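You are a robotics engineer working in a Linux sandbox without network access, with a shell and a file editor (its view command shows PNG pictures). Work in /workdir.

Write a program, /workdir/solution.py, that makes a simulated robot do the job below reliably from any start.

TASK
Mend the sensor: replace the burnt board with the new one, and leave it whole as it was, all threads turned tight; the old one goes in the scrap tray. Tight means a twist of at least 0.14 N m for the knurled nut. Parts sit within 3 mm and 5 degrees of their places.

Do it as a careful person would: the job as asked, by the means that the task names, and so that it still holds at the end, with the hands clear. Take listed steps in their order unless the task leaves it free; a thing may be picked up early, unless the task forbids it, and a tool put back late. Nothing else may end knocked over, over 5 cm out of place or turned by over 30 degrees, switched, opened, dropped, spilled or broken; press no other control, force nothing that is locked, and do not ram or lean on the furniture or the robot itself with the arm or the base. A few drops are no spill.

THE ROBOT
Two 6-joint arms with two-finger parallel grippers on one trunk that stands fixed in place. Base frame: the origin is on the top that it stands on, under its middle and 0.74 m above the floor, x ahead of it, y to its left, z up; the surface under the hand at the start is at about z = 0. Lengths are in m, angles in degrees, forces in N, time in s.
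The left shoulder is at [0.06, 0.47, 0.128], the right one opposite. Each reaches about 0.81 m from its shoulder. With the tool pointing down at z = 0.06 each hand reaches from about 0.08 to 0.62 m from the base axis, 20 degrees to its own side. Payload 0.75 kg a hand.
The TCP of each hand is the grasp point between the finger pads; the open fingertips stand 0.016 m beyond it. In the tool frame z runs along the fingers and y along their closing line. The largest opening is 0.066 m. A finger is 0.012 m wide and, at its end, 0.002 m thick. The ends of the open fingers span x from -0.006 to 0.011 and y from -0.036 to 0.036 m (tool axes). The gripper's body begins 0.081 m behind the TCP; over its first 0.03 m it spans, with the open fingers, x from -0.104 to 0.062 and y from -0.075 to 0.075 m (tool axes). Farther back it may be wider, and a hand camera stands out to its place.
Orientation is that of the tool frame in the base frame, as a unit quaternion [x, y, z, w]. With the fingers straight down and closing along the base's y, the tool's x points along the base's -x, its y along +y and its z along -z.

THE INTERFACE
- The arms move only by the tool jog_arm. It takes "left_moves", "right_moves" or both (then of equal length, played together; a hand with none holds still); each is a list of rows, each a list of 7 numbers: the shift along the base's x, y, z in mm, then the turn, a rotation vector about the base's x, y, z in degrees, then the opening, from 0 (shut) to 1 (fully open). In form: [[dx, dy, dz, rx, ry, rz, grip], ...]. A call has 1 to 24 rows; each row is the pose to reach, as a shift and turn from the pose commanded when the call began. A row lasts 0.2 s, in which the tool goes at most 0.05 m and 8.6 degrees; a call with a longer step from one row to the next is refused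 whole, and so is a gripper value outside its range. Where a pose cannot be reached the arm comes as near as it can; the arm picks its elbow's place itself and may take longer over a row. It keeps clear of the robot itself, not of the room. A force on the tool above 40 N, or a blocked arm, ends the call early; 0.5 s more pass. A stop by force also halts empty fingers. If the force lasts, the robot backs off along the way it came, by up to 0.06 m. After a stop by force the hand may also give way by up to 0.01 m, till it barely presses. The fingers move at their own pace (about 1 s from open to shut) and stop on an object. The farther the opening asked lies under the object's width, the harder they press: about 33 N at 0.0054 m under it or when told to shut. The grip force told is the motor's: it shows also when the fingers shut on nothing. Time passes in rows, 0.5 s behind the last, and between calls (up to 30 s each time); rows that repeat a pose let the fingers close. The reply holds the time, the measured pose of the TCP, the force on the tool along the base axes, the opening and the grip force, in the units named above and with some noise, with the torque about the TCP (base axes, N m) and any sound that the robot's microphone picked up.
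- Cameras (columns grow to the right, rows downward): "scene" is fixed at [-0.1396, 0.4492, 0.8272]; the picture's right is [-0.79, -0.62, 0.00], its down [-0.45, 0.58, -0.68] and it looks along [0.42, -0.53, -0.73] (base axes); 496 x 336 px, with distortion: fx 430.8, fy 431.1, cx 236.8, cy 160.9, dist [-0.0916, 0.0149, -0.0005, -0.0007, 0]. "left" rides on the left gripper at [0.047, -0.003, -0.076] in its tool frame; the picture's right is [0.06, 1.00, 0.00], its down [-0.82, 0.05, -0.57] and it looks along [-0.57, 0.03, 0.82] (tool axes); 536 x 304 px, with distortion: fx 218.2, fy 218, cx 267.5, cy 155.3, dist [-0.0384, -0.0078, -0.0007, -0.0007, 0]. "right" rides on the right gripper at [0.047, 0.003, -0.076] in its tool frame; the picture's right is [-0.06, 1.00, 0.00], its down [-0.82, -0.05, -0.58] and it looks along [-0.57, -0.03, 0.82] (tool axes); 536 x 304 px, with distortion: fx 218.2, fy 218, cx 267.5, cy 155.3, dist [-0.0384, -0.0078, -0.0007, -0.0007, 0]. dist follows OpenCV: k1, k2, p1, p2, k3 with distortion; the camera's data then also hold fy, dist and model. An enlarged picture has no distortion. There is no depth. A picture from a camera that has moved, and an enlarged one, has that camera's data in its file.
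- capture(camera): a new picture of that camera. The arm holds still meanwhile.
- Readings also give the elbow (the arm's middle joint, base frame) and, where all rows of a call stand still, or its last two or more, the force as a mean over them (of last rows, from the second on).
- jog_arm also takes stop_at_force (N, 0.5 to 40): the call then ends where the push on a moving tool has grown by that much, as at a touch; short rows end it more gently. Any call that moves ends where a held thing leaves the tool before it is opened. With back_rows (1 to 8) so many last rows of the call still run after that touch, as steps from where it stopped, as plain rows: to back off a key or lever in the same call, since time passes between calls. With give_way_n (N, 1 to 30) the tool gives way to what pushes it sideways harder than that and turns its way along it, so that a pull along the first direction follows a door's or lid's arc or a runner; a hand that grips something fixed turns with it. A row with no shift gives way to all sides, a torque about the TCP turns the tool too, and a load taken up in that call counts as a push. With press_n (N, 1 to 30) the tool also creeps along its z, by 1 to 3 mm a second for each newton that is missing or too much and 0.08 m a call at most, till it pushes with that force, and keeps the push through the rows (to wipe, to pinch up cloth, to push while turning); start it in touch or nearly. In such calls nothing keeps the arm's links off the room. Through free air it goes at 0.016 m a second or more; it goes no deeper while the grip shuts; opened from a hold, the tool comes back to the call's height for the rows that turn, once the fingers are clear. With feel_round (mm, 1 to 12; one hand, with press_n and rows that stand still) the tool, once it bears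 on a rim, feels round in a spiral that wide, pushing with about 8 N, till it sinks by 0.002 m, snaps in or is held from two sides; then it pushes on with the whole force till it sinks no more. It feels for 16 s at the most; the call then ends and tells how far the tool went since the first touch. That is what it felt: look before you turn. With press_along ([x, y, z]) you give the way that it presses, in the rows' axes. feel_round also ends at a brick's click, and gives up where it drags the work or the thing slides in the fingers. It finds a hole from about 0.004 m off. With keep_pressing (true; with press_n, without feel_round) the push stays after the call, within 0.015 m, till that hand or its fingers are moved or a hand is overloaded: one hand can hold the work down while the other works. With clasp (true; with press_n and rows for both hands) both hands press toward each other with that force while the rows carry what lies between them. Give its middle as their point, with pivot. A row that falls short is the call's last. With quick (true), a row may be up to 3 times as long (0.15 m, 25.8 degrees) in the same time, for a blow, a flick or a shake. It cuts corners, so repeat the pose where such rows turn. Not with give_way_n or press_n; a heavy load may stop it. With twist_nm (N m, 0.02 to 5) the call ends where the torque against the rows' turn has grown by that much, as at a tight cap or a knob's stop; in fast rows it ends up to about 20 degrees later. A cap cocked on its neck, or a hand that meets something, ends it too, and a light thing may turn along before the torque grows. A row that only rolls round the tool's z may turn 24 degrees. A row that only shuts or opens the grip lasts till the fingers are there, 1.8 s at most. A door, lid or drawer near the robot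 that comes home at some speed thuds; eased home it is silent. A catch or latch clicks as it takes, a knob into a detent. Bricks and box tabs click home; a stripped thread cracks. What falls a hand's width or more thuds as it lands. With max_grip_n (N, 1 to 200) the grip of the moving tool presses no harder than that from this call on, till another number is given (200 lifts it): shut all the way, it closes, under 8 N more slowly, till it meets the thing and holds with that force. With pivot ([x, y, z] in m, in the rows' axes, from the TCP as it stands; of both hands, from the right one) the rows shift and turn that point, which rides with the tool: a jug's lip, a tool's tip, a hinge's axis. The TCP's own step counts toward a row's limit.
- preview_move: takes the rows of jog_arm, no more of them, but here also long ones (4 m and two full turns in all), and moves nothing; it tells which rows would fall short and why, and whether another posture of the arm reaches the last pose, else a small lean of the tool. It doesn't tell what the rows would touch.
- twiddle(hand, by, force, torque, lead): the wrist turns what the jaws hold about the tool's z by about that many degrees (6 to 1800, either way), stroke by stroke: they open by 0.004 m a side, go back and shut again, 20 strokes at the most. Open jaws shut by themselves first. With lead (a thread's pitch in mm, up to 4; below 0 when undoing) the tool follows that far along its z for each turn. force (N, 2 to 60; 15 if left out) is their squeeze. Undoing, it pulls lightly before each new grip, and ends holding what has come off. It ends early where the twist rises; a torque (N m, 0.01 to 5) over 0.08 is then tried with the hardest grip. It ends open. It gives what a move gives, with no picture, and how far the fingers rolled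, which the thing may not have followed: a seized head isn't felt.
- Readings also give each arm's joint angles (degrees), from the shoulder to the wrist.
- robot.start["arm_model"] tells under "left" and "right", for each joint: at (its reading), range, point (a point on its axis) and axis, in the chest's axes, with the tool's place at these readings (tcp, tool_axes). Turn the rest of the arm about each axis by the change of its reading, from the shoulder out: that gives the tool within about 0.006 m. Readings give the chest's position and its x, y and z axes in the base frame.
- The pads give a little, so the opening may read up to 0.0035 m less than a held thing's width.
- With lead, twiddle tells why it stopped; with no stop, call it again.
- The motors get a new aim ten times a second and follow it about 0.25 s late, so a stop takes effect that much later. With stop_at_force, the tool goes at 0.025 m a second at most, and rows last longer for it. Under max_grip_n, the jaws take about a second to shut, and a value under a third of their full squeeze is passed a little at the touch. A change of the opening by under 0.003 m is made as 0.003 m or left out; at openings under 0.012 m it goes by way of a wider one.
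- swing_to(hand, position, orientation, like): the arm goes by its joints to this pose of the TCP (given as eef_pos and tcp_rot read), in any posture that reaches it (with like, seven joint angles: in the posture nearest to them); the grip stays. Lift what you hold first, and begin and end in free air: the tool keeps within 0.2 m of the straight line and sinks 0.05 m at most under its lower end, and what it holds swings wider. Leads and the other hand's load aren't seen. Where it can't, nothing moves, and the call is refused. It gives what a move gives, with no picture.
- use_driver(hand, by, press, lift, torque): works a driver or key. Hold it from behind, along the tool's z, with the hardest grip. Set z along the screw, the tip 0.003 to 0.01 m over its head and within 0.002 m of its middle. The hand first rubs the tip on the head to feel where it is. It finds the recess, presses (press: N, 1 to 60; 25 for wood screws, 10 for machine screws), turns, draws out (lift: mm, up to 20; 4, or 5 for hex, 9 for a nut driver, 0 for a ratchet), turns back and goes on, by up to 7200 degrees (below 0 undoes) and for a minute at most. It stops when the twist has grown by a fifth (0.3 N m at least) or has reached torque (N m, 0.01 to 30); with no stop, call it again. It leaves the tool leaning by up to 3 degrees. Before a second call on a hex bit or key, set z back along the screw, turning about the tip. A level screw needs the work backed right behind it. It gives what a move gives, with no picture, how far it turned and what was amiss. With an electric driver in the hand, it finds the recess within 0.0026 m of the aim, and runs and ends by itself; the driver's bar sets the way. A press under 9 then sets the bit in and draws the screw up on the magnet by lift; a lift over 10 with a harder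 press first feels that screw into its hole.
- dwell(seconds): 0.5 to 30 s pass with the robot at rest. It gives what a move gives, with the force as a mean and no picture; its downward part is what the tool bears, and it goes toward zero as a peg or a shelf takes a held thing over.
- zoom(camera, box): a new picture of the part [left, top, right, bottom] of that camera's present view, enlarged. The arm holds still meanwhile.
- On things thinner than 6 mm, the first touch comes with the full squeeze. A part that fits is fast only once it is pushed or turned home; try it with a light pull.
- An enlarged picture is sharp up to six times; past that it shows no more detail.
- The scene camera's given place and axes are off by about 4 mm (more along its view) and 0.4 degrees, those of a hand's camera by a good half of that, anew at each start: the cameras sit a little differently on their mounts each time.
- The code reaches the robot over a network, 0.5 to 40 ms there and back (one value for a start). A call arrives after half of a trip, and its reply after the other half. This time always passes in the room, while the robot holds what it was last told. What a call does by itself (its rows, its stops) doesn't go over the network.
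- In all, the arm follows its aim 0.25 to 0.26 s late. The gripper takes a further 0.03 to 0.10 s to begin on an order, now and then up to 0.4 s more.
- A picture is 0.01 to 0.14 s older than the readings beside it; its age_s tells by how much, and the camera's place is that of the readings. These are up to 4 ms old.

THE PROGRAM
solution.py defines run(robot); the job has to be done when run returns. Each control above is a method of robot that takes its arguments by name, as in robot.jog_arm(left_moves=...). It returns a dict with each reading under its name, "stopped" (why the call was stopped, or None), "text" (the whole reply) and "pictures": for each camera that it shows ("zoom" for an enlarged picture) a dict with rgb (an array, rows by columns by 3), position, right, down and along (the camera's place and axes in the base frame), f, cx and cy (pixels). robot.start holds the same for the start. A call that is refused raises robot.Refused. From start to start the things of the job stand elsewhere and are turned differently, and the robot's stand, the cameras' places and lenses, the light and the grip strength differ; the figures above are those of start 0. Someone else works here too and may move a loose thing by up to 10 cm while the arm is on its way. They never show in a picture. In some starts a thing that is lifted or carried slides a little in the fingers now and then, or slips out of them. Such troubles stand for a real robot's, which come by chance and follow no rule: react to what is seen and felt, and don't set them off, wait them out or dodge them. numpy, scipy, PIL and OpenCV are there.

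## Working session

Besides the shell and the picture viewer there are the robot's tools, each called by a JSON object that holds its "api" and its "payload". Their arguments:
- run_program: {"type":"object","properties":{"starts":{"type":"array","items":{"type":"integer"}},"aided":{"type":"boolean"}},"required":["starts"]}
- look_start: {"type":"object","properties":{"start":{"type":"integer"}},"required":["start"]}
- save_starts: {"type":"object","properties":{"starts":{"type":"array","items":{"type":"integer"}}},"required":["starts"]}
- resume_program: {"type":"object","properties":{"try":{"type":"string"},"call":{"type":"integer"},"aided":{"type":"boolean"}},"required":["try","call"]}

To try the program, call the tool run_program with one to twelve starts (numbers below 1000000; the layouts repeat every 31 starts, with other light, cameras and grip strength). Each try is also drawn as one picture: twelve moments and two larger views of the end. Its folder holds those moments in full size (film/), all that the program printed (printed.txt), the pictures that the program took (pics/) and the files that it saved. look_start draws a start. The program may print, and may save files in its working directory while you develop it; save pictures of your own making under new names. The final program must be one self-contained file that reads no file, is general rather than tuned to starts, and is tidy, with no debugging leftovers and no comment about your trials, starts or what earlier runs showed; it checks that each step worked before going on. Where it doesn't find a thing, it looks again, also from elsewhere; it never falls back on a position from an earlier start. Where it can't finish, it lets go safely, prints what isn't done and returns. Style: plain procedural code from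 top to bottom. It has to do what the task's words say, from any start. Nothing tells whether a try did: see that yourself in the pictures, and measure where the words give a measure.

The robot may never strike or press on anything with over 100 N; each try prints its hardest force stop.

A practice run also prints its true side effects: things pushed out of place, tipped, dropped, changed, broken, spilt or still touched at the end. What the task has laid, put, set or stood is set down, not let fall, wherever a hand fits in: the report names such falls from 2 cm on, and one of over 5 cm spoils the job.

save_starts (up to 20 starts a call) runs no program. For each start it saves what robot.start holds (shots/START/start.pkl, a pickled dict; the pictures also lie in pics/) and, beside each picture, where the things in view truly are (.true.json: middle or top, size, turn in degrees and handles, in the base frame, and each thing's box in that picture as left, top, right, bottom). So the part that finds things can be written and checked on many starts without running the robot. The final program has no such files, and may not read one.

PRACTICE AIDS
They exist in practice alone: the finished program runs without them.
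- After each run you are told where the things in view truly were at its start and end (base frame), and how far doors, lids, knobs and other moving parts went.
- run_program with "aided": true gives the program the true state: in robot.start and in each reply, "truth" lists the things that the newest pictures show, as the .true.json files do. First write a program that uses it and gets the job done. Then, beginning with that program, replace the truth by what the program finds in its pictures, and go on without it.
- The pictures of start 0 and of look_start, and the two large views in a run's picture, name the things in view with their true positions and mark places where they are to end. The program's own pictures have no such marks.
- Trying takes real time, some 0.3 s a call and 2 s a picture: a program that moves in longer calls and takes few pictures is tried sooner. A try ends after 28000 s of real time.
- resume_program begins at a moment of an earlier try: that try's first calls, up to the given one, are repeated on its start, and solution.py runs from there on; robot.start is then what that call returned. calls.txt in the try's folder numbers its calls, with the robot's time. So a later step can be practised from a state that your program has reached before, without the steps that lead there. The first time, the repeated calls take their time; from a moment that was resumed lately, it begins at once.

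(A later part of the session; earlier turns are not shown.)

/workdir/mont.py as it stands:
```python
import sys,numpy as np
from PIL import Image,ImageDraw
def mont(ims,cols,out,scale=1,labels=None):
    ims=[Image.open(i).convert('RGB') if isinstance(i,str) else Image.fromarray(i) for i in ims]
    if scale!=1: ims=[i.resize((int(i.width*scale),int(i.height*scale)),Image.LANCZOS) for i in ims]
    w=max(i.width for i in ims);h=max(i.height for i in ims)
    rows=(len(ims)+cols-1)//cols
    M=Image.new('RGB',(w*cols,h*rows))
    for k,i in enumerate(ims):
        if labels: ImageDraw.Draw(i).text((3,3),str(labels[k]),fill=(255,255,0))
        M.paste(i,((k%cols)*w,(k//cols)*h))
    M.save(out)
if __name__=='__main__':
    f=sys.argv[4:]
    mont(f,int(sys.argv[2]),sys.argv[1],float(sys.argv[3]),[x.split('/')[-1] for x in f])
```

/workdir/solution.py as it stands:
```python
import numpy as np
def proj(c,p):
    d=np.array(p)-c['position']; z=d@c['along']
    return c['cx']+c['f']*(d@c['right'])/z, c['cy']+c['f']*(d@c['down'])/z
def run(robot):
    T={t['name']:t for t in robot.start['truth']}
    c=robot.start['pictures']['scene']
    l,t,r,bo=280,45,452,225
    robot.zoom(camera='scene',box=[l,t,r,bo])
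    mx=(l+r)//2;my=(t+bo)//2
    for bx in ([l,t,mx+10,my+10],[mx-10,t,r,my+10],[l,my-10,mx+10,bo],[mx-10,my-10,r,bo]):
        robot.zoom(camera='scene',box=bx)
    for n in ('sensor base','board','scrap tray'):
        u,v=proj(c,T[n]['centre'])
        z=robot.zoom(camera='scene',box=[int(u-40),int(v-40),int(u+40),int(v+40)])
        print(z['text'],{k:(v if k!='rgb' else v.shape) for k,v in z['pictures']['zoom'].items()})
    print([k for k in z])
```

View /workdir/tmp/m.png

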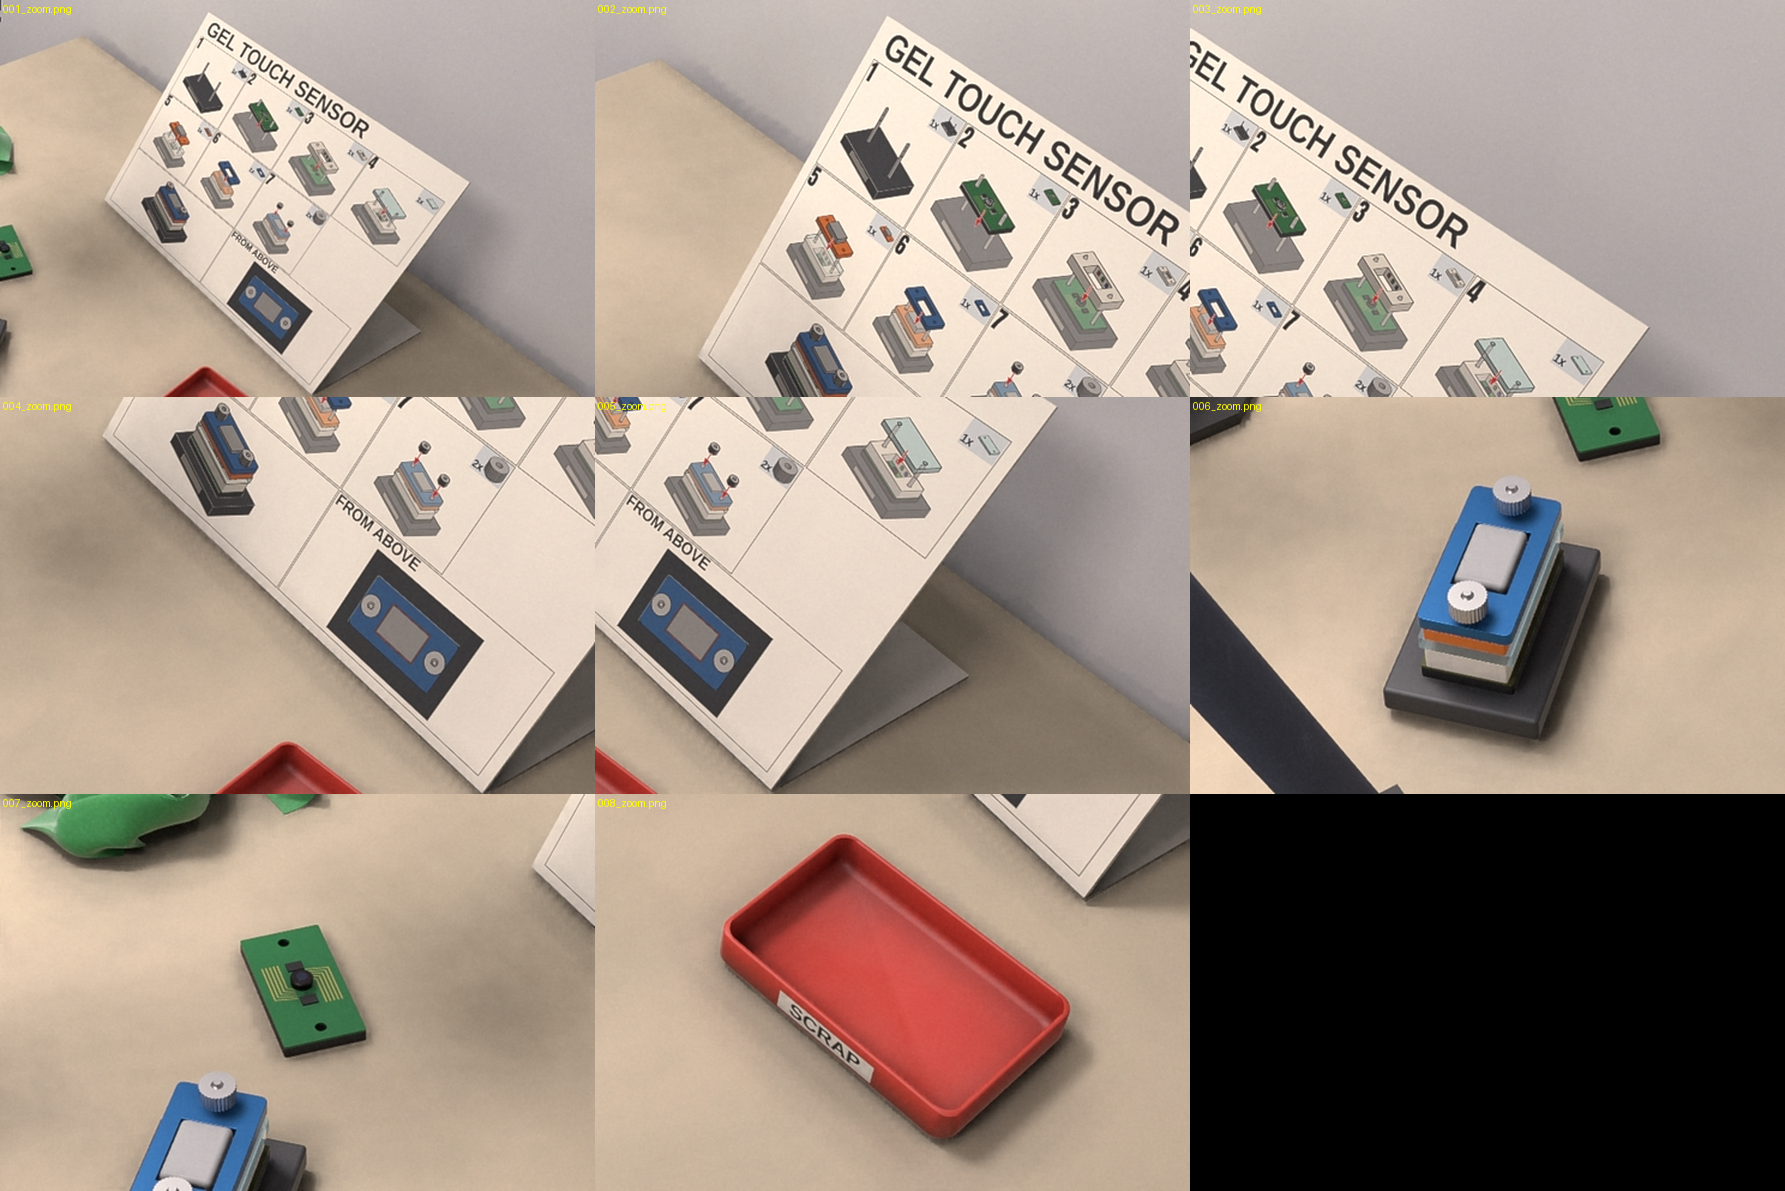

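```bash
cd /workdir; cat > explib.py <<'E'
import numpy as np, pickle, time
from scipy.spatial.transform import Rotation as Rot
np.set_printoptions(precision=2,suppress=True,linewidth=200)
def Rdown(yaw):
    c,s=np.cos(np.radians(yaw)),np.sin(np.radians(yaw))
    return np.array([[c,s,0],[s,-c,0],[0,0,-1.]])
class Arm:
    def __init__(s,robot,h):
        s.r=robot;s.h=h;s.last=robot.start;s.g=1.0
        s.cp,s.cR=s.pose()
    def pose(s):
        return np.array(s.last[s.h+'_eef_pos']),Rot.from_quat(s.last[s.h+'_tcp_rot']).as_matrix()
    def jog(s,dp,dr=(0,0,0),g=None,n=None,hold=0,**kw):
        dp=np.array(dp,float);dr=np.array(dr,float)
        if g is not None: s.g=g
        if n is None: n=int(max(1,np.ceil(np.linalg.norm(dp)/30),np.ceil(np.linalg.norm(dr)/8)))
        rows=[[*(dp*(k+1)/n),*(dr*(k+1)/n),s.g] for k in range(n)]
        rows+=[rows[-1]]*hold
        rows=[[float(x) for x in r] for r in rows]
        s.last=s.r.jog_arm(**{s.h+'_moves':rows},**kw)
        s.cp=s.cp+dp/1000;s.cR=Rot.from_rotvec(dr,degrees=True).as_matrix()@s.cR
        return s.last
    def goto(s,p,R,it=1,**kw):
        for i in range(it):
            p0,R0=s.pose()
            s.jog((np.array(p)-p0)*1000,Rot.from_matrix(R@R0.T).as_rotvec(degrees=True),**kw)
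            s.show('goto',p,R)
    def show(s,tag='',p=None,R=None):
        p0,R0=s.pose()
        if p is None:p,R=s.cp,s.cR
        L=s.last;h=s.h
        print(tag,'t%.1f'%L['time_s'],'p',p0*1000,'err',(p0-p)*1000,Rot.from_matrix(R0@R.T).as_rotvec(degrees=True),'F',L[h+'_wrist_force'],'T',L[h+'_torque'],'w',L[h+'_grip_width'],L[h+'_gripper_force'],L['stopped'])
E
cat > e1.py <<'E'
def run(robot):
    T={t['name']:t for t in robot.start['truth']}
    A=Arm(robot,'left')
    c=np.array(T['sensor base']['centre']);yaw=T['sensor base']['yaw']+180
    R=Rdown(yaw)
    log=[]
    def shot():
        r=robot.capture(camera='left'); log.append((A.last,r))
    A.goto([c[0],c[1],0.2],R,3); print(A.last['text']); print(list(A.last.keys()), A.last['pictures'].keys())
    shot()
    A.goto([c[0],c[1],0.15],R,3); shot()
    A.goto([c[0],c[1],0.115],R,4); shot()
    r=robot.zoom(camera='left',box=[168,0,368,200]);log.append((A.last,r))
    r=robot.zoom(camera='scene',box=[170,170,290,280]);log.append((A.last,r))
    A.show('cmd')
    for ax in range(3):
        for sg in (1,-1):
            for k in range(8):
                d=np.zeros(3);d[ax]=sg*1.0
                A.jog(d);A.show('step%d %d'%(ax,sg))
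    pickle.dump(log,open('log.pkl','wb'))
E
cat explib.py e1.py > solution.py
```

```text
(no output)
```

{"api": "run_program", "payload": {"starts": [0], "aided": true}}

```text
start 0: the program ran to its end; ended at 45 s after 63 calls; force stops 0; side effects: none; picture: runs/006_start0/film.png
truly, at the start (base frame, m): sensor base middle [0.186, 0.066, 0.041], turned -121.0 degrees; board middle [0.33, 0.262, 0.008], turned -96.0 degrees; lamp frame middle [0.186, 0.066, 0.036], turned -121.0 degrees; acrylic window middle [0.186, 0.066, 0.047], turned -121.0 degrees; gel carrier middle [0.186, 0.066, 0.06], turned -121.0 degrees; sensor bezel middle [0.186, 0.066, 0.063], turned -121.0 degrees; knurled nut middle [0.205, 0.098, 0.073], turned -121.0 degrees; knurled nut middle [0.166, 0.033, 0.073], turned -121.0 degrees; burnt board middle [0.186, 0.066, 0.028], turned -121.0 degrees; scrap top [0.312, -0.246, 0.004], turned -110.0 degrees; touch sensor leaflet middle [0.534, 0.088, 0.133], turned -81.0 degrees; scrap tray middle [0.312, -0.246, 0.013], turned -110.0 degrees; backdrop cloth middle [0.324, 0.508, 0.02], its own corners [[0.223, 0.583, 0.005], [0.269, 0.487, 0.001], [0.374, 0.417, 0.001], [0.364, 0.628, 0.001]], 28% lying open
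truly, at the end (base frame, m): sensor base middle [0.186, 0.066, 0.041], turned -121.0 degrees; board middle [0.33, 0.262, 0.008], turned -96.0 degrees; lamp frame middle [0.186, 0.066, 0.036], turned -121.0 degrees; acrylic window middle [0.186, 0.066, 0.047], turned -121.0 degrees; gel carrier middle [0.186, 0.066, 0.06], turned -121.0 degrees; sensor bezel middle [0.186, 0.066, 0.063], turned -121.0 degrees; knurled nut middle [0.205, 0.098, 0.073], turned -121.0 degrees; knurled nut middle [0.166, 0.033, 0.073], turned -121.0 degrees; burnt board middle [0.186, 0.066, 0.028], turned -121.0 degrees; scrap top [0.312, -0.246, 0.004], turned -110.0 degrees; scrap tray middle [0.312, -0.246, 0.013], turned -110.0 degrees; touch sensor leaflet middle [0.534, 0.088, 0.133], turned -81.0 degrees
.8] T [-0.18, 0.0, -0.01] w 0.0661 0.0 None
step1 -1 t33.0 p [186.1  70.7 110.4] err [-0.2  3.9 -2. ] [ 0.7   1.33 -0.12] F [-2.5, 5.9, -2.1] T [-0.18, -0.02, 0.03] w 0.0661 0.0 None
step1 -1 t33.7 p [186.2  69.1 111.8] err [-0.1  3.3 -0.6] [ 0.5   1.21 -0.02] F [-2.0, 8.4, -2.1] T [-0.18, -0.05, -0.03] w 0.0661 0.0 None
step2 1 t34.4 p [186.2  69.2 111.9] err [-0.1  3.4 -1.5] [ 0.54  1.37 -0.02] F [-1.1, 5.7, -0.9] T [-0.22, 0.02, 0.01] w 0.0661 0.2 None
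step2 1 t35.1 p [186.4  69.2 113.2] err [ 0.1  3.4 -1.2] [ 0.54  1.37 -0.02] F [-1.8, 6.7, -2.3] T [-0.19, 0.02, 0.03] w 0.0661 0.1 None
step2 1 t35.9 p [186.6  69.  113.9] err [ 0.3  3.2 -1.5] [ 0.54  1.37 -0.02] F [-1.8, 6.9, -1.4] T [-0.21, -0.01, 0.0] w 0.0661 0.0 None
step2 1 t36.6 p [186.5  69.1 114. ] err [ 0.2  3.3 -2.4] [ 0.59  1.27 -0.02] F [-1.6, 3.9, -0.5] T [-0.26, -0.03, -0.01] w 0.0661 0.0 None
step2 1 t37.3 p [186.6  68.8 115.3] err [ 0.3  3.  -2.1] [ 0.69  1.33 -0.02] F [-2.3, 6.4, -2.1] T [-0.2, -0.05, 0.01] w 0.0661 0.1 None
step2 1 t38.0 p [186.6  68.6 115.5] err [ 0.3  2.8 -2.9] [ 0.59  1.27 -0.02] F [-1.8, 5.6, -2.1] T [-0.22, -0.04, 0.02] w 0.0661 0.1 None
step2 1 t38.7 p [186.5  69.  115.6] err [ 0.2  3.2 -3.8] [ 0.69  1.33 -0.02] F [-0.8, 4.2, -2.4] T [-0.17, 0.02, 0.02] w 0.0661 0.1 None
step2 1 t39.4 p [186.2  69.1 116.8] err [-0.1  3.3 -3.6] [ 0.89  1.44 -0.01] F [-1.5, 4.7, -3.5] T [-0.2, -0.02, -0.03] w 0.0661 0.1 None
step2 -1 t40.1 p [186.3  68.9 117. ] err [ 0.   3.1 -2.4] [ 0.79  1.38 -0.01] F [-1.4, 4.6, -3.3] T [-0.18, -0.01, -0.01] w 0.0661 0.1 None
step2 -1 t40.9 p [186.3  68.8 117.1] err [ 0.   3.  -1.3] [ 0.79  1.38 -0.01] F [-0.8, 3.3, -1.5] T [0.09, 0.02, 0.03] w 0.0661 0.1 None
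step2 -1 t41.6 p [186.6  68.4 117.3] err [ 0.3  2.6 -0.1] [ 0.69  1.33 -0.02] F [0.2, 0.0, 0.9] T [0.18, 0.11, 0.0] w 0.0661 0.1 None
step2 -1 t42.3 p [186.7  67.1 117.1] err [0.4 1.3 0.7] [ 0.44  1.31 -0.02] F [0.6, -3.6, 2.5] T [0.18, 0.07, -0.02] w 0.0661 0.0 None
step2 -1 t43.0 p [186.6  67.1 117. ] err [0.3 1.3 1.6] [ 0.44  1.31 -0.02] F [1.5, -1.9, 2.8] T [0.17, 0.09, 0.0] w 0.0661 0.1 None
step2 -1 t43.7 p [186.5  67.5 115.8] err [0.2 1.7 1.4] [ 0.4   1.16 -0.02] F [1.1, -4.8, 2.4] T [0.21, 0.15, 0.01] w 0.0661 0.0 None
step2 -1 t44.4 p [186.6  67.3 115.4] err [0.3 1.5 2. ] [ 0.24  1.2  -0.02] F [0.5, -2.7, 2.2] T [0.19, 0.08, -0.01] w 0.0661 0.0 None
step2 -1 t45.1 p [186.6  67.2 114.8] err [0.3 1.4 2.4] [ 0.24  1.2  -0.02] F [0.6, -2.7, 2.6] T [0.18, 0.1, -0.02] w 0.0661 0.2 None
```

```bash
cd /workdir; ls runs/006*/ runs/006*/pics
```

```text
runs/006_start0/:
calls.txt
film
film.png
log.pkl
pics
printed.txt
solution.py

runs/006_start0/pics:
000_left.json
000_left.png
000_right.json
000_right.png
000_scene.json
000_scene.png
005_left.json
005_left.png
009_left.json
009_left.png
015_left.json
015_left.png
016_zoom.json
016_zoom.png
017_zoom.json
017_zoom.png
```

```bash
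cd /workdir; cut -c1-220 runs/006_start0/printed.txt | head -80; python3 mont.py tmp/m.png 3 1.2 runs/006_start0/pics/0{05,09,15,16,17}*.png
```

```text
goto t3.7 p [187.2  68.9 197.9] err [ 1.2  2.9 -2.1] [0.76 1.22 0.59] F [-2.7, 8.7, -3.1] T [-0.12, -0.08, 0.0] w 0.0661 0.0 None
goto t4.5 p [184.7  66.1 199.9] err [-1.3  0.1 -0.1] [ 0.39  0.48 -0.59] F [-1.3, 6.2, -2.2] T [0.19, 0.14, 0.0] w 0.0661 0.1 None
goto t5.2 p [186.5  63.2 200.1] err [ 0.5 -2.8  0.1] [-0.51 -0.03 -0.18] F [0.7, -2.3, 1.2] T [0.14, 0.1, 0.0] w 0.0661 0.0 None
time_s: 5.2
left_eef_pos: [0.1865, 0.0632, 0.2001]
left_tcp_rot: [0.871, 0.491, -0.002, 0.004]
left_wrist_force: [0.7, -2.3, 1.2]
left_torque: [0.14, 0.1, 0.0]
left_grip_width: 0.0661
left_gripper_force: 0.0
left_joint angles: [72.7, 12.8, 0.0, 78.6, 0.0, 88.1, -48.5]
left_elbow: [0.0968, 0.3511, 0.4071]
right_eef_pos: [0.3418, -0.0887, 0.2314]
right_tcp_rot: [-0.002, 1.0, -0.007, -0.006]
right_wrist_force: [-1.5, -2.4, -2.1]
right_torque: [0.02, -0.06, -0.03]
right_grip_width: 0.0661
right_gripper_force: 0.0
right_joint angles: [53.5, 25.6, 0.0, 53.2, 0.1, 102.3, 53.3]
right_elbow: [0.1688, -0.3229, 0.373]
left joints allow a turn about the tool's z of: [120.0, -220.0]
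chest position: [0.0001, 0.0001, 0.128]
chest axes: [[1.0, 0.0, 0.0], [0.0, 1.0, 0.0], [0.0, 0.0, 1.0]]
['stopped', 'text', 'time_s', 'left_eef_pos', 'left_tcp_rot', 'left_wrist_force', 'left_torque', 'left_grip_width', 'left_gripper_force', 'left_joint angles', 'left_elbow', 'right_eef_pos', 'right_tcp_rot', 'right_wrist_
goto t6.1 p [186.6  66.6 155.6] err [0.6 0.6 5.6] [-0.64 -0.49  0.33] F [-0.2, -1.5, 3.2] T [0.12, 0.1, -0.01] w 0.0661 0.0 None
goto t6.8 p [186.7  66.9 149.9] err [ 0.7  0.9 -0.1] [ 0.27 -0.24 -0.02] F [-0.8, 1.6, 1.1] T [-0.13, -0.12, -0.02] w 0.0661 0.1 None
goto t7.5 p [186.2  66.7 149.5] err [ 0.2  0.7 -0.5] [ 0.16 -0.04 -0.02] F [-0.3, 0.4, 2.4] T [0.2, 0.0, -0.03] w 0.0661 0.0 None
goto t8.5 p [185.5  64.4 117.3] err [-0.5 -1.6  2.3] [-0.26 -0.01 -0.02] F [0.2, -1.3, 2.9] T [0.18, 0.02, -0.07] w 0.0661 0.1 None
goto t9.2 p [185.4  65.4 114.2] err [-0.6 -0.6 -0.8] [-0.1  -0.06 -0.02] F [0.6, -1.5, 3.0] T [0.21, 0.01, 0.01] w 0.0661 0.0 None
goto t10.0 p [184.9  66.  113.2] err [-1.1  0.  -1.8] [-0.07  0.36 -0.02] F [-1.9, 3.7, 0.0] T [-0.2, -0.06, 0.01] w 0.0661 0.0 None
goto t10.7 p [185.1  67.3 113.2] err [-0.9  1.3 -1.8] [ 0.44  0.38 -0.08] F [-1.1, 3.8, -1.5] T [-0.24, 0.01, -0.01] w 0.0661 0.0 None
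cmd t10.7 p [185.1  67.3 113.2] err [-1.2  1.5  0.8] [ 0.43  1.57 -0.02] F [-1.1, 3.8, -1.5] T [-0.24, 0.01, -0.01] w 0.0661 0.0 None
step0 1 t11.5 p [185.6  67.5 113. ] err [-1.7  1.7  0.6] [ 0.44  1.31 -0.02] F [-0.7, 2.2, -0.1] T [-0.03, 0.04, 0.0] w 0.0661 0.0 None
step0 1 t12.2 p [186.   67.6 113. ] err [-2.3  1.8  0.6] [ 0.44  1.31 -0.02] F [-0.6, 1.6, 1.2] T [-0.02, 0.06, 0.01] w 0.0661 0.2 None
step0 1 t13.0 p [187.1  67.9 113. ] err [-2.2  2.1  0.6] [0.44 1.31 0.04] F [-1.2, 4.0, 0.5] T [-0.05, 0.06, 0.04] w 0.0661 0.0 None
step0 1 t13.7 p [188.1  68.2 113.2] err [-2.2  2.4  0.8] [0.44 1.31 0.04] F [-1.0, 3.1, -0.6] T [-0.03, 0.04, 0.03] w 0.0661 0.1 None
step0 1 t14.4 p [188.3  68.4 112.3] err [-3.   2.6 -0.1] [0.64 1.43 0.04] F [-1.8, 7.5, -0.4] T [-0.05, 0.05, 0.03] w 0.0661 0.1 None
step0 1 t15.1 p [189.7  68.6 112.4] err [-2.6  2.8 -0. ] [0.64 1.43 0.04] F [-1.6, 6.0, -0.8] T [-0.01, 0.05, 0.05] w 0.0661 0.1 None
step0 1 t15.8 p [191.2  68.8 112.2] err [-2.1  3.  -0.2] [0.59 1.27 0.04] F [-1.7, 6.7, -0.7] T [0.0, 0.07, 0.05] w 0.0661 0.0 None
step0 1 t16.5 p [193.3  68.6 111.8] err [-1.   2.8 -0.6] [0.59 1.27 0.04] F [-2.5, 7.1, -0.9] T [-0.06, 0.01, 0.05] w 0.0661 0.0 None
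step0 -1 t17.2 p [193.3  68.5 111.8] err [ 0.   2.7 -0.6] [0.59 1.27 0.04] F [-1.6, 4.9, 0.0] T [-0.03, 0.03, 0.0] w 0.0661 0.1 None
step0 -1 t18.0 p [192.7  68.4 112.1] err [ 0.4  2.6 -0.3] [ 0.59  1.27 -0.02] F [-0.7, 4.3, 0.0] T [0.03, 0.08, -0.01] w 0.0661 0.1 None
step0 -1 t18.7 p [191.8  68.  112.1] err [ 0.5  2.2 -0.3] [ 0.59  1.27 -0.02] F [-1.5, 5.1, -0.1] T [-0.01, 0.02, 0.01] w 0.0661 0.0 None
step0 -1 t19.4 p [190.7  67.2 112.2] err [ 0.4  1.4 -0.2] [ 0.59  1.27 -0.02] F [-2.5, 6.6, -1.9] T [-0.16, 0.02, 0.0] w 0.0661 0.0 None
step0 -1 t20.1 p [189.5  67.1 112.1] err [ 0.2  1.3 -0.3] [ 0.59  1.27 -0.02] F [-0.3, 2.5, -0.7] T [-0.11, 0.02, 0.02] w 0.0661 0.0 None
step0 -1 t20.8 p [189.   66.9 112.1] err [ 0.7  1.1 -0.3] [ 0.59  1.27 -0.02] F [1.2, -3.8, 2.2] T [0.16, 0.1, -0.03] w 0.0661 0.1 None
step0 -1 t21.5 p [189.   67.7 110.9] err [ 1.7  1.9 -1.5] [ 0.69  1.33 -0.02] F [2.6, -5.8, 1.5] T [0.15, 0.08, -0.02] w 0.0661 0.1 None
step0 -1 t22.2 p [187.9  67.7 110.8] err [ 1.6  1.9 -1.6] [ 0.69  1.33 -0.02] F [1.0, -4.4, 2.3] T [0.2, 0.09, 0.02] w 0.0661 0.1 None
step1 1 t23.0 p [187.8  67.7 110.7] err [ 1.5  0.9 -1.7] [ 0.69  1.33 -0.02] F [0.6, -5.0, 0.8] T [0.07, 0.06, 0.01] w 0.0661 0.1 None
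step1 1 t23.7 p [187.5  68.6 109.6] err [ 1.2  0.8 -2.8] [ 0.79  1.38 -0.01] F [3.1, -5.8, 1.6] T [0.12, 0.08, 0.01] w 0.0661 0.0 None
step1 1 t24.4 p [186.9  69.9 108. ] err [ 0.6  1.1 -4.4] [ 0.99  1.49 -0.01] F [2.5, -6.1, 1.1] T [0.21, 0.08, -0.01] w 0.0661 0.0 None
step1 1 t25.1 p [186.8  70.2 107.7] err [ 0.5  0.4 -4.7] [ 1.15  1.45 -0.01] F [3.0, -8.1, 0.7] T [0.18, 0.07, -0.02] w 0.0661 0.1 None
step1 1 t25.8 p [186.8  70.5 106.9] err [ 0.5 -0.3 -5.5] [ 1.09  1.55 -0.01] F [2.6, -8.6, 0.9] T [0.12, 0.09, -0.02] w 0.0661 0.1 None
step1 1 t26.6 p [186.4  72.6 105.9] err [ 0.1  0.8 -6.5] [ 1.35  1.56 -0.01] F [2.4, -9.8, -0.4] T [0.15, 0.09, 0.02] w 0.0661 0.1 None
step1 1 t27.3 p [186.4  72.7 106.1] err [ 0.1 -0.1 -6.3] [ 1.35  1.56 -0.01] F [3.3, -8.2, -1.3] T [0.06, 0.06, 0.04] w 0.0661 0.0 None
step1 1 t28.0 p [185.8  73.9 105.9] err [-0.5  0.1 -6.5] [ 1.35  1.56 -0.01] F [3.5, -10.0, 0.1] T [0.18, 0.1, -0.01] w 0.0661 0.2 None
step1 -1 t28.7 p [185.8  74.  106. ] err [-0.5  1.2 -6.4] [ 1.35  1.56 -0.01] F [3.0, -10.0, 0.2] T [0.13, 0.1, -0.02] w 0.0661 0.0 None
step1 -1 t29.4 p [185.8  74.  106.1] err [-0.5  2.2 -6.3] [ 1.35  1.56 -0.01] F [0.2, -2.6, -2.5] T [-0.13, 0.0, 0.01] w 0.0661 0.1 None
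step1 -1 t30.1 p [185.8  74.  106.3] err [-0.5  3.2 -6.1] [ 1.35  1.56 -0.01] F [-1.3, 1.2, -3.0] T [-0.09, 0.01, -0.03] w 0.0661 0.1 None
step1 -1 t30.8 p [185.3  73.7 106.4] err [-1.   3.9 -6. ] [ 1.25  1.51 -0.01] F [0.2, 3.1, -2.7] T [-0.13, -0.01, -0.02] w 0.0661 0.0 None
step1 -1 t31.6 p [185.6  72.6 108. ] err [-0.7  3.8 -4.4] [ 0.99  1.49 -0.01] F [-0.9, 4.1, -3.5] T [-0.18, -0.04, 0.02] w 0.0661 0.1 None
step1 -1 t32.3 p [186.1  71.6 109.5] err [-0.2  3.8 -2.9] [ 0.89  1.44 -0.01] F [-1.7, 5.1, -1.8] T [-0.18, 0.0, -0.01] w 0.0661 0.0 None
step1 -1 t33.0 p [186.1  70.7 110.4] err [-0.2  3.9 -2. ] [ 0.7   1.33 -0.12] F [-2.5, 5.9, -2.1] T [-0.18, -0.02, 0.03] w 0.0661 0.0 None
step1 -1 t33.7 p [186.2  69.1 111.8] err [-0.1  3.3 -0.6] [ 0.5   1.21 -0.02] F [-2.0, 8.4, -2.1] T [-0.18, -0.05, -0.03] w 0.0661 0.0 None
step2 1 t34.4 p [186.2  69.2 111.9] err [-0.1  3.4 -1.5] [ 0.54  1.37 -0.02] F [-1.1, 5.7, -0.9] T [-0.22, 0.02, 0.01] w 0.0661 0.2 None
step2 1 t35.1 p [186.4  69.2 113.2] err [ 0.1  3.4 -1.2] [ 0.54  1.37 -0.02] F [-1.8, 6.7, -2.3] T [-0.19, 0.02, 0.03] w 0.0661 0.1 None
step2 1 t35.9 p [186.6  69.  113.9] err [ 0.3  3.2 -1.5] [ 0.54  1.37 -0.02] F [-1.8, 6.9, -1.4] T [-0.21, -0.01, 0.0] w 0.0661 0.0 None
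step2 1 t36.6 p [186.5  69.1 114. ] err [ 0.2  3.3 -2.4] [ 0.59  1.27 -0.02] F [-1.6, 3.9, -0.5] T [-0.26, -0.03, -0.01] w 0.0661 0.0 None
step2 1 t37.3 p [186.6  68.8 115.3] err [ 0.3  3.  -2.1] [ 0.69  1.33 -0.02] F [-2.3, 6.4, -2.1] T [-0.2, -0.05, 0.01] w 0.0661 0.1 None
step2 1 t38.0 p [186.6  68.6 115.5] err [ 0.3  2.8 -2.9] [ 0.59  1.27 -0.02] F [-1.8, 5.6, -2.1] T [-0.22, -0.04, 0.02] w 0.0661 0.1 None
step2 1 t38.7 p [186.5  69.  115.6] err [ 0.2  3.2 -3.8] [ 0.69  1.33 -0.02] F [-0.8, 4.2, -2.4] T [-0.17, 0.02, 0.02] w 0.0661 0.1 None
step2 1 t39.4 p [186.2  69.1 116.8] err [-0.1  3.3 -3.6] [ 0.89  1.44 -0.01] F [-1.5, 4.7, -3.5] T [-0.2, -0.02, -0.03] w 0.0661 0.1 None
step2 -1 t40.1 p [186.3  68.9 117. ] err [ 0.   3.1 -2.4] [ 0.79  1.38 -0.01] F [-1.4, 4.6, -3.3] T [-0.18, -0.01, -0.01] w 0.0661 0.1 None
step2 -1 t40.9 p [186.3  68.8 117.1] err [ 0.   3.  -1.3] [ 0.79  1.38 -0.01] F [-0.8, 3.3, -1.5] T [0.09, 0.02, 0.03] w 0.0661 0.1 None
step2 -1 t41.6 p [186.6  68.4 117.3] err [ 0.3  2.6 -0.1] [ 0.69  1.33 -0.02] F [0.2, 0.0, 0.9] T [0.18, 0.11, 0.0] w 0.0661 0.1 None
step2 -1 t42.3 p [186.7  67.1 117.1] err [0.4 1.3 0.7] [ 0.44  1.31 -0.02] F [0.6, -3.6, 2.5] T [0.18, 0.07, -0.02] w 0.0661 0.0 None
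step2 -1 t43.0 p [186.6  67.1 117. ] err [0.3 1.3 1.6] [ 0.44  1.31 -0.02] F [1.5, -1.9, 2.8] T [0.17, 0.09, 0.0] w 0.0661 0.1 None
step2 -1 t43.7 p [186.5  67.5 115.8] err [0.2 1.7 1.4] [ 0.4   1.16 -0.02] F [1.1, -4.8, 2.4] T [0.21, 0.15, 0.01] w 0.0661 0.0 None
step2 -1 t44.4 p [186.6  67.3 115.4] err [0.3 1.5 2. ] [ 0.24  1.2  -0.02] F [0.5, -2.7, 2.2] T [0.19, 0.08, -0.01] w 0.0661 0.0 None
step2 -1 t45.1 p [186.6  67.2 114.8] err [0.3 1.4 2.4] [ 0.24  1.2  -0.02] F [0.6, -2.7, 2.6] T [0.18, 0.1, -0.02] w 0.0661 0.2 None
```

View /workdir/tmp/m.png

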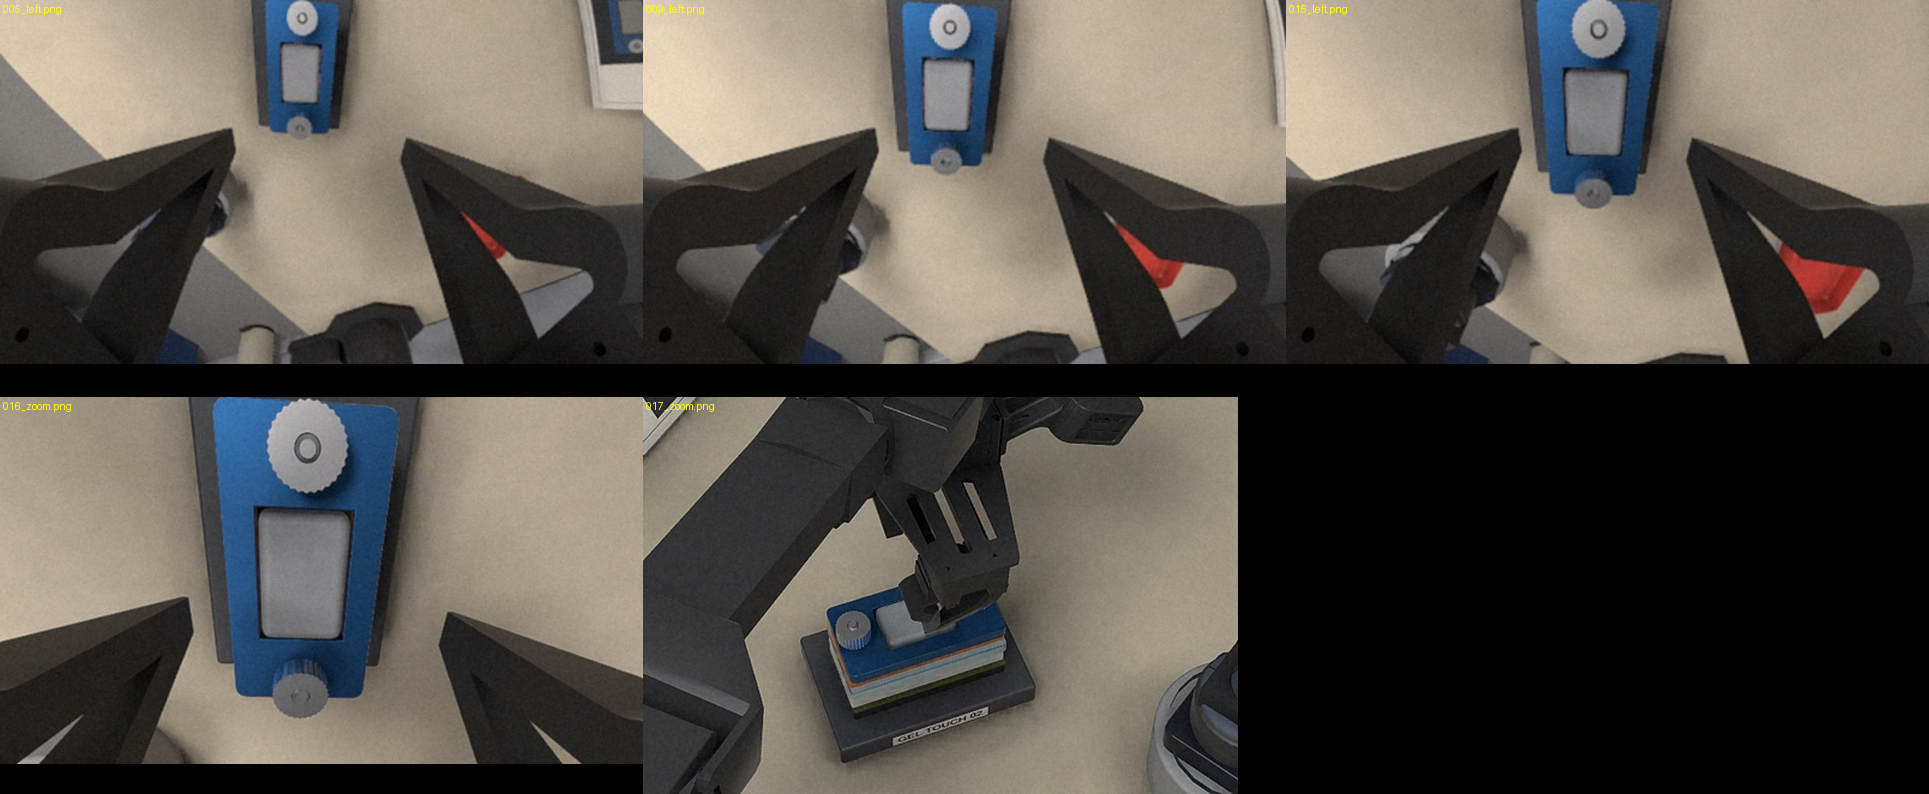

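```bash
cd /workdir; cat >> explib.py <<'E'
def proj(c,p):
    d=np.array(p)-c['position']; z=d@c['along']
    return c['cx']+c['f']*(d@c['right'])/z, c['cy']+c['f']*(d@c['down'])/z
E
cat > e2.py <<'E'
def run(robot):
    T={t['name']:t for t in robot.start['truth']}
    A=Arm(robot,'left')
    c=np.array(T['sensor base']['centre']);yaw=T['sensor base']['yaw']+180
    R=Rdown(yaw)
    ex=R[:,0];ey=R[:,1]
    log=[]
    def shot(tag,box=None):
        r=robot.capture(camera='left') if box is None else robot.zoom(camera='left',box=box)
        log.append((tag,{k:v for k,v in A.last.items() if k!='truth'},list(r['pictures'].values())[0]))
    c0=np.array([c[0],c[1],0])
    A.goto(c0+[0,0,0.2]+ex*.04,R,2)
    for g in (1,0.75,0.5,0.3,0,1):
        A.jog([0,0,0],g=g,hold=4); shot('fing',[118,40,418,210])
    p=c0+[0,0,0.125]+ex*0.035
    A.goto(p,R,3);shot('geo',[108,0,428,180])
    shot('geo',[208,0,328,68]);shot('geo',[208,60,328,128]);shot('geo',[208,120,328,188])
    rng=np.random.default_rng(0)
    for k in range(24):
        d=rng.normal(size=3);d*=12/np.linalg.norm(d)
        r=rng.normal(size=3)*3
        A.jog(d,r);A.jog(-d,-r)
        shot('rep',[108,0,428,180])
    for k in range(16):
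        d=rng.uniform(-1,1,3)*[.04,.04,.025]+[0,0,.025]
        r=rng.uniform(-1,1,3)*[6,6,15]
        A.goto(p+d+ex*.015,Rot.from_rotvec(r,degrees=True).as_matrix()@R,1)
        shot('var')
    for yw in (yaw+60,yaw+90):
        R2=Rdown(yw)
        R3=R2@Rot.from_rotvec([0,-20,0],degrees=True).as_matrix()
        A.goto(c0+[0,0,0.14]+R2[:,0]*.06,R3,2)
        shot('side');shot('side',[148,40,388,176])
    pickle.dump(log,open('log.pkl','wb'))
E
cat explib.py e2.py > solution.py
```

```text
(no output)
```

{"api": "run_program", "payload": {"starts": [0], "aided": true}}

```text
start 0: the program ran to its end; ended at 76 s after 133 calls; force stops 0; side effects: none; picture: runs/007_start0/film.png
truly, at the start (base frame, m): sensor base middle [0.186, 0.066, 0.041], turned -121.0 degrees; board middle [0.33, 0.262, 0.008], turned -96.0 degrees; lamp frame middle [0.186, 0.066, 0.036], turned -121.0 degrees; acrylic window middle [0.186, 0.066, 0.047], turned -121.0 degrees; gel carrier middle [0.186, 0.066, 0.06], turned -121.0 degrees; sensor bezel middle [0.186, 0.066, 0.063], turned -121.0 degrees; knurled nut middle [0.205, 0.098, 0.073], turned -121.0 degrees; knurled nut middle [0.166, 0.033, 0.073], turned -121.0 degrees; burnt board middle [0.186, 0.066, 0.028], turned -121.0 degrees; scrap top [0.312, -0.246, 0.004], turned -110.0 degrees; touch sensor leaflet middle [0.534, 0.088, 0.133], turned -81.0 degrees; scrap tray middle [0.312, -0.246, 0.013], turned -110.0 degrees; backdrop cloth middle [0.324, 0.508, 0.02], its own corners [[0.223, 0.583, 0.005], [0.269, 0.487, 0.001], [0.374, 0.417, 0.001], [0.364, 0.628, 0.001]], 28% lying open
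truly, at the end (base frame, m): sensor base middle [0.186, 0.066, 0.041], turned -121.0 degrees; board middle [0.33, 0.262, 0.008], turned -96.0 degrees; lamp frame middle [0.186, 0.066, 0.036], turned -121.0 degrees; acrylic window middle [0.186, 0.066, 0.047], turned -121.0 degrees; gel carrier middle [0.186, 0.066, 0.06], turned -121.0 degrees; sensor bezel middle [0.186, 0.066, 0.063], turned -121.0 degrees; knurled nut middle [0.205, 0.098, 0.073], turned -121.0 degrees; knurled nut middle [0.166, 0.033, 0.073], turned -121.0 degrees; burnt board middle [0.186, 0.066, 0.028], turned -121.0 degrees; scrap top [0.312, -0.246, 0.004], turned -110.0 degrees; scrap tray middle [0.312, -0.246, 0.013], turned -110.0 degrees; touch sensor leaflet middle [0.534, 0.088, 0.133], turned -81.0 degrees
[-3.0, 8.5, -2.0] T [-0.15, 0.01, 0.0] w 0.0661 0.1 None
goto t57.1 p [176.9  95.4 142.1] err [ 0.39 -3.92 -4.39] [ 0.82 -0.28  0.32] F [3.5, -8.7, 1.6] T [0.25, 0.0, 0.0] w 0.0661 0.0 None
goto t58.0 p [196.2  93.2 173.7] err [-0.26  2.75  5.54] [-0.69  0.49  0.36] F [-2.3, 7.6, -2.7] T [-0.15, 0.03, 0.02] w 0.0661 0.0 None
goto t59.1 p [249.1  95.6 134.7] err [-2.25  1.47  0.56] [ 0.25  0.08 -0.74] F [-3.6, 6.8, -1.4] T [0.22, 0.01, -0.04] w 0.0661 0.0 None
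goto t60.3 p [249.9 137.2 156.5] err [ 1.48 -5.72 -5.91] [0.02 0.83 0.37] F [4.3, -9.0, 0.9] T [0.12, 0.13, 0.03] w 0.0661 0.2 None
goto t61.2 p [226.4 127.9 133.7] err [1.04 1.87 0.35] [ 0.73 -0.99 -0.71] F [4.2, -8.3, 0.5] T [0.15, 0.03, -0.06] w 0.0661 0.0 None
goto t62.2 p [214.3  86.6 154.6] err [-3.72  2.21  3.3 ] [-0.96 -0.06  0.14] F [-3.1, 6.4, -1.8] T [-0.16, -0.03, -0.01] w 0.0661 0.0 None
goto t63.3 p [219.7  69.5 163.6] err [ 2.24  0.13 -0.03] [ 0.01 -0.34  0.45] F [-3.1, 9.0, -2.9] T [-0.12, -0.04, 0.0] w 0.0661 0.0 None
goto t64.4 p [188.5 121.6 132.1] err [ 1.75 -1.06 -2.66] [ 0.88 -0.1  -0.54] F [2.3, -7.7, 0.5] T [0.16, -0.01, -0.01] w 0.0661 0.1 None
goto t65.8 p [177.3 110.  156.8] err [-0.23  1.14 -5.4 ] [0.77 1.16 0.5 ] F [1.0, -1.7, -3.1] T [0.2, -0.02, -0.02] w 0.0661 0.1 None
goto t67.1 p [227.3  75.8 152.8] err [-2.52 -0.08  8.05] [-1.14 -1.26 -0.49] F [-3.2, 8.2, -2.8] T [-0.2, 0.05, 0.01] w 0.0661 0.0 None
goto t68.2 p [234.4 138.4 130.2] err [ 1.37 -3.68 -1.17] [0.73 0.54 0.12] F [3.1, -6.8, 0.7] T [0.13, 0.06, -0.01] w 0.0661 0.0 None
goto t69.2 p [222.3 113.9 133.4] err [-0.18  5.32  0.22] [-1.17 -0.4   0.05] F [-2.4, 6.5, -1.5] T [-0.11, -0.12, -0.01] w 0.0661 0.0 None
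goto t70.4 p [210.  108.2 155.3] err [ 1.42 -1.26 -9.18] [1.5  0.3  0.01] F [0.2, -0.7, -4.6] T [-0.18, -0.15, -0.01] w 0.0661 0.0 None
goto t71.6 p [235.3 107.  184.5] err [-1.1  -0.97 10.07] [-0.77 -1.14 -0.26] F [-3.4, 6.5, -3.1] T [-0.13, -0.14, -0.01] w 0.0661 0.0 None
goto t73.5 p [158.  115.3 139. ] err [ 1.09 -3.18 -1.  ] [ 0.79 -0.22  0.27] F [2.3, -6.6, 1.1] T [0.18, 0.1, 0.05] w 0.0661 0.1 None
goto t74.2 p [157.3 120.  140.5] err [0.39 1.52 0.5 ] [ 0.06 -0.34  0.17] F [0.8, -7.4, 1.8] T [0.21, -0.02, -0.01] w 0.0661 0.1 None
goto t75.6 p [134.8 101.7 141.7] err [0.23 4.8  1.7 ] [-0.57 -0.53 -0.05] F [-0.2, 6.1, -2.2] T [-0.18, 0.1, -0.01] w 0.0661 0.0 None
goto t76.3 p [133.8  96.9 140.1] err [-0.77 -0.    0.1 ] [ 0.12 -0.23 -0.05] F [-1.2, 6.3, -1.2] T [-0.13, -0.01, -0.07] w 0.0661 0.1 None
```

```bash
cd /workdir; python3 -c "
import pickle
from mont import *
L=pickle.load(open('runs/007_start0/log.pkl','rb'))
print([l[0] for l in L])
mont([L[i][2]['rgb'] for i in (0,2,4,6,7,8,9,-4,-3,-2,-1,-6)],3,'tmp/m.png',1.1)
"
```

```text
['fing', 'fing', 'fing', 'fing', 'fing', 'fing', 'geo', 'geo', 'geo', 'geo', 'rep', 'rep', 'rep', 'rep', 'rep', 'rep', 'rep', 'rep', 'rep', 'rep', 'rep', 'rep', 'rep', 'rep', 'rep', 'rep', 'rep', 'rep', 'rep', 'rep', 'rep', 'rep', 'rep', 'rep', 'var', 'var', 'var', 'var', 'var', 'var', 'var', 'var', 'var', 'var', 'var', 'var', 'var', 'var', 'var', 'var', 'side', 'side', 'side', 'side']
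```

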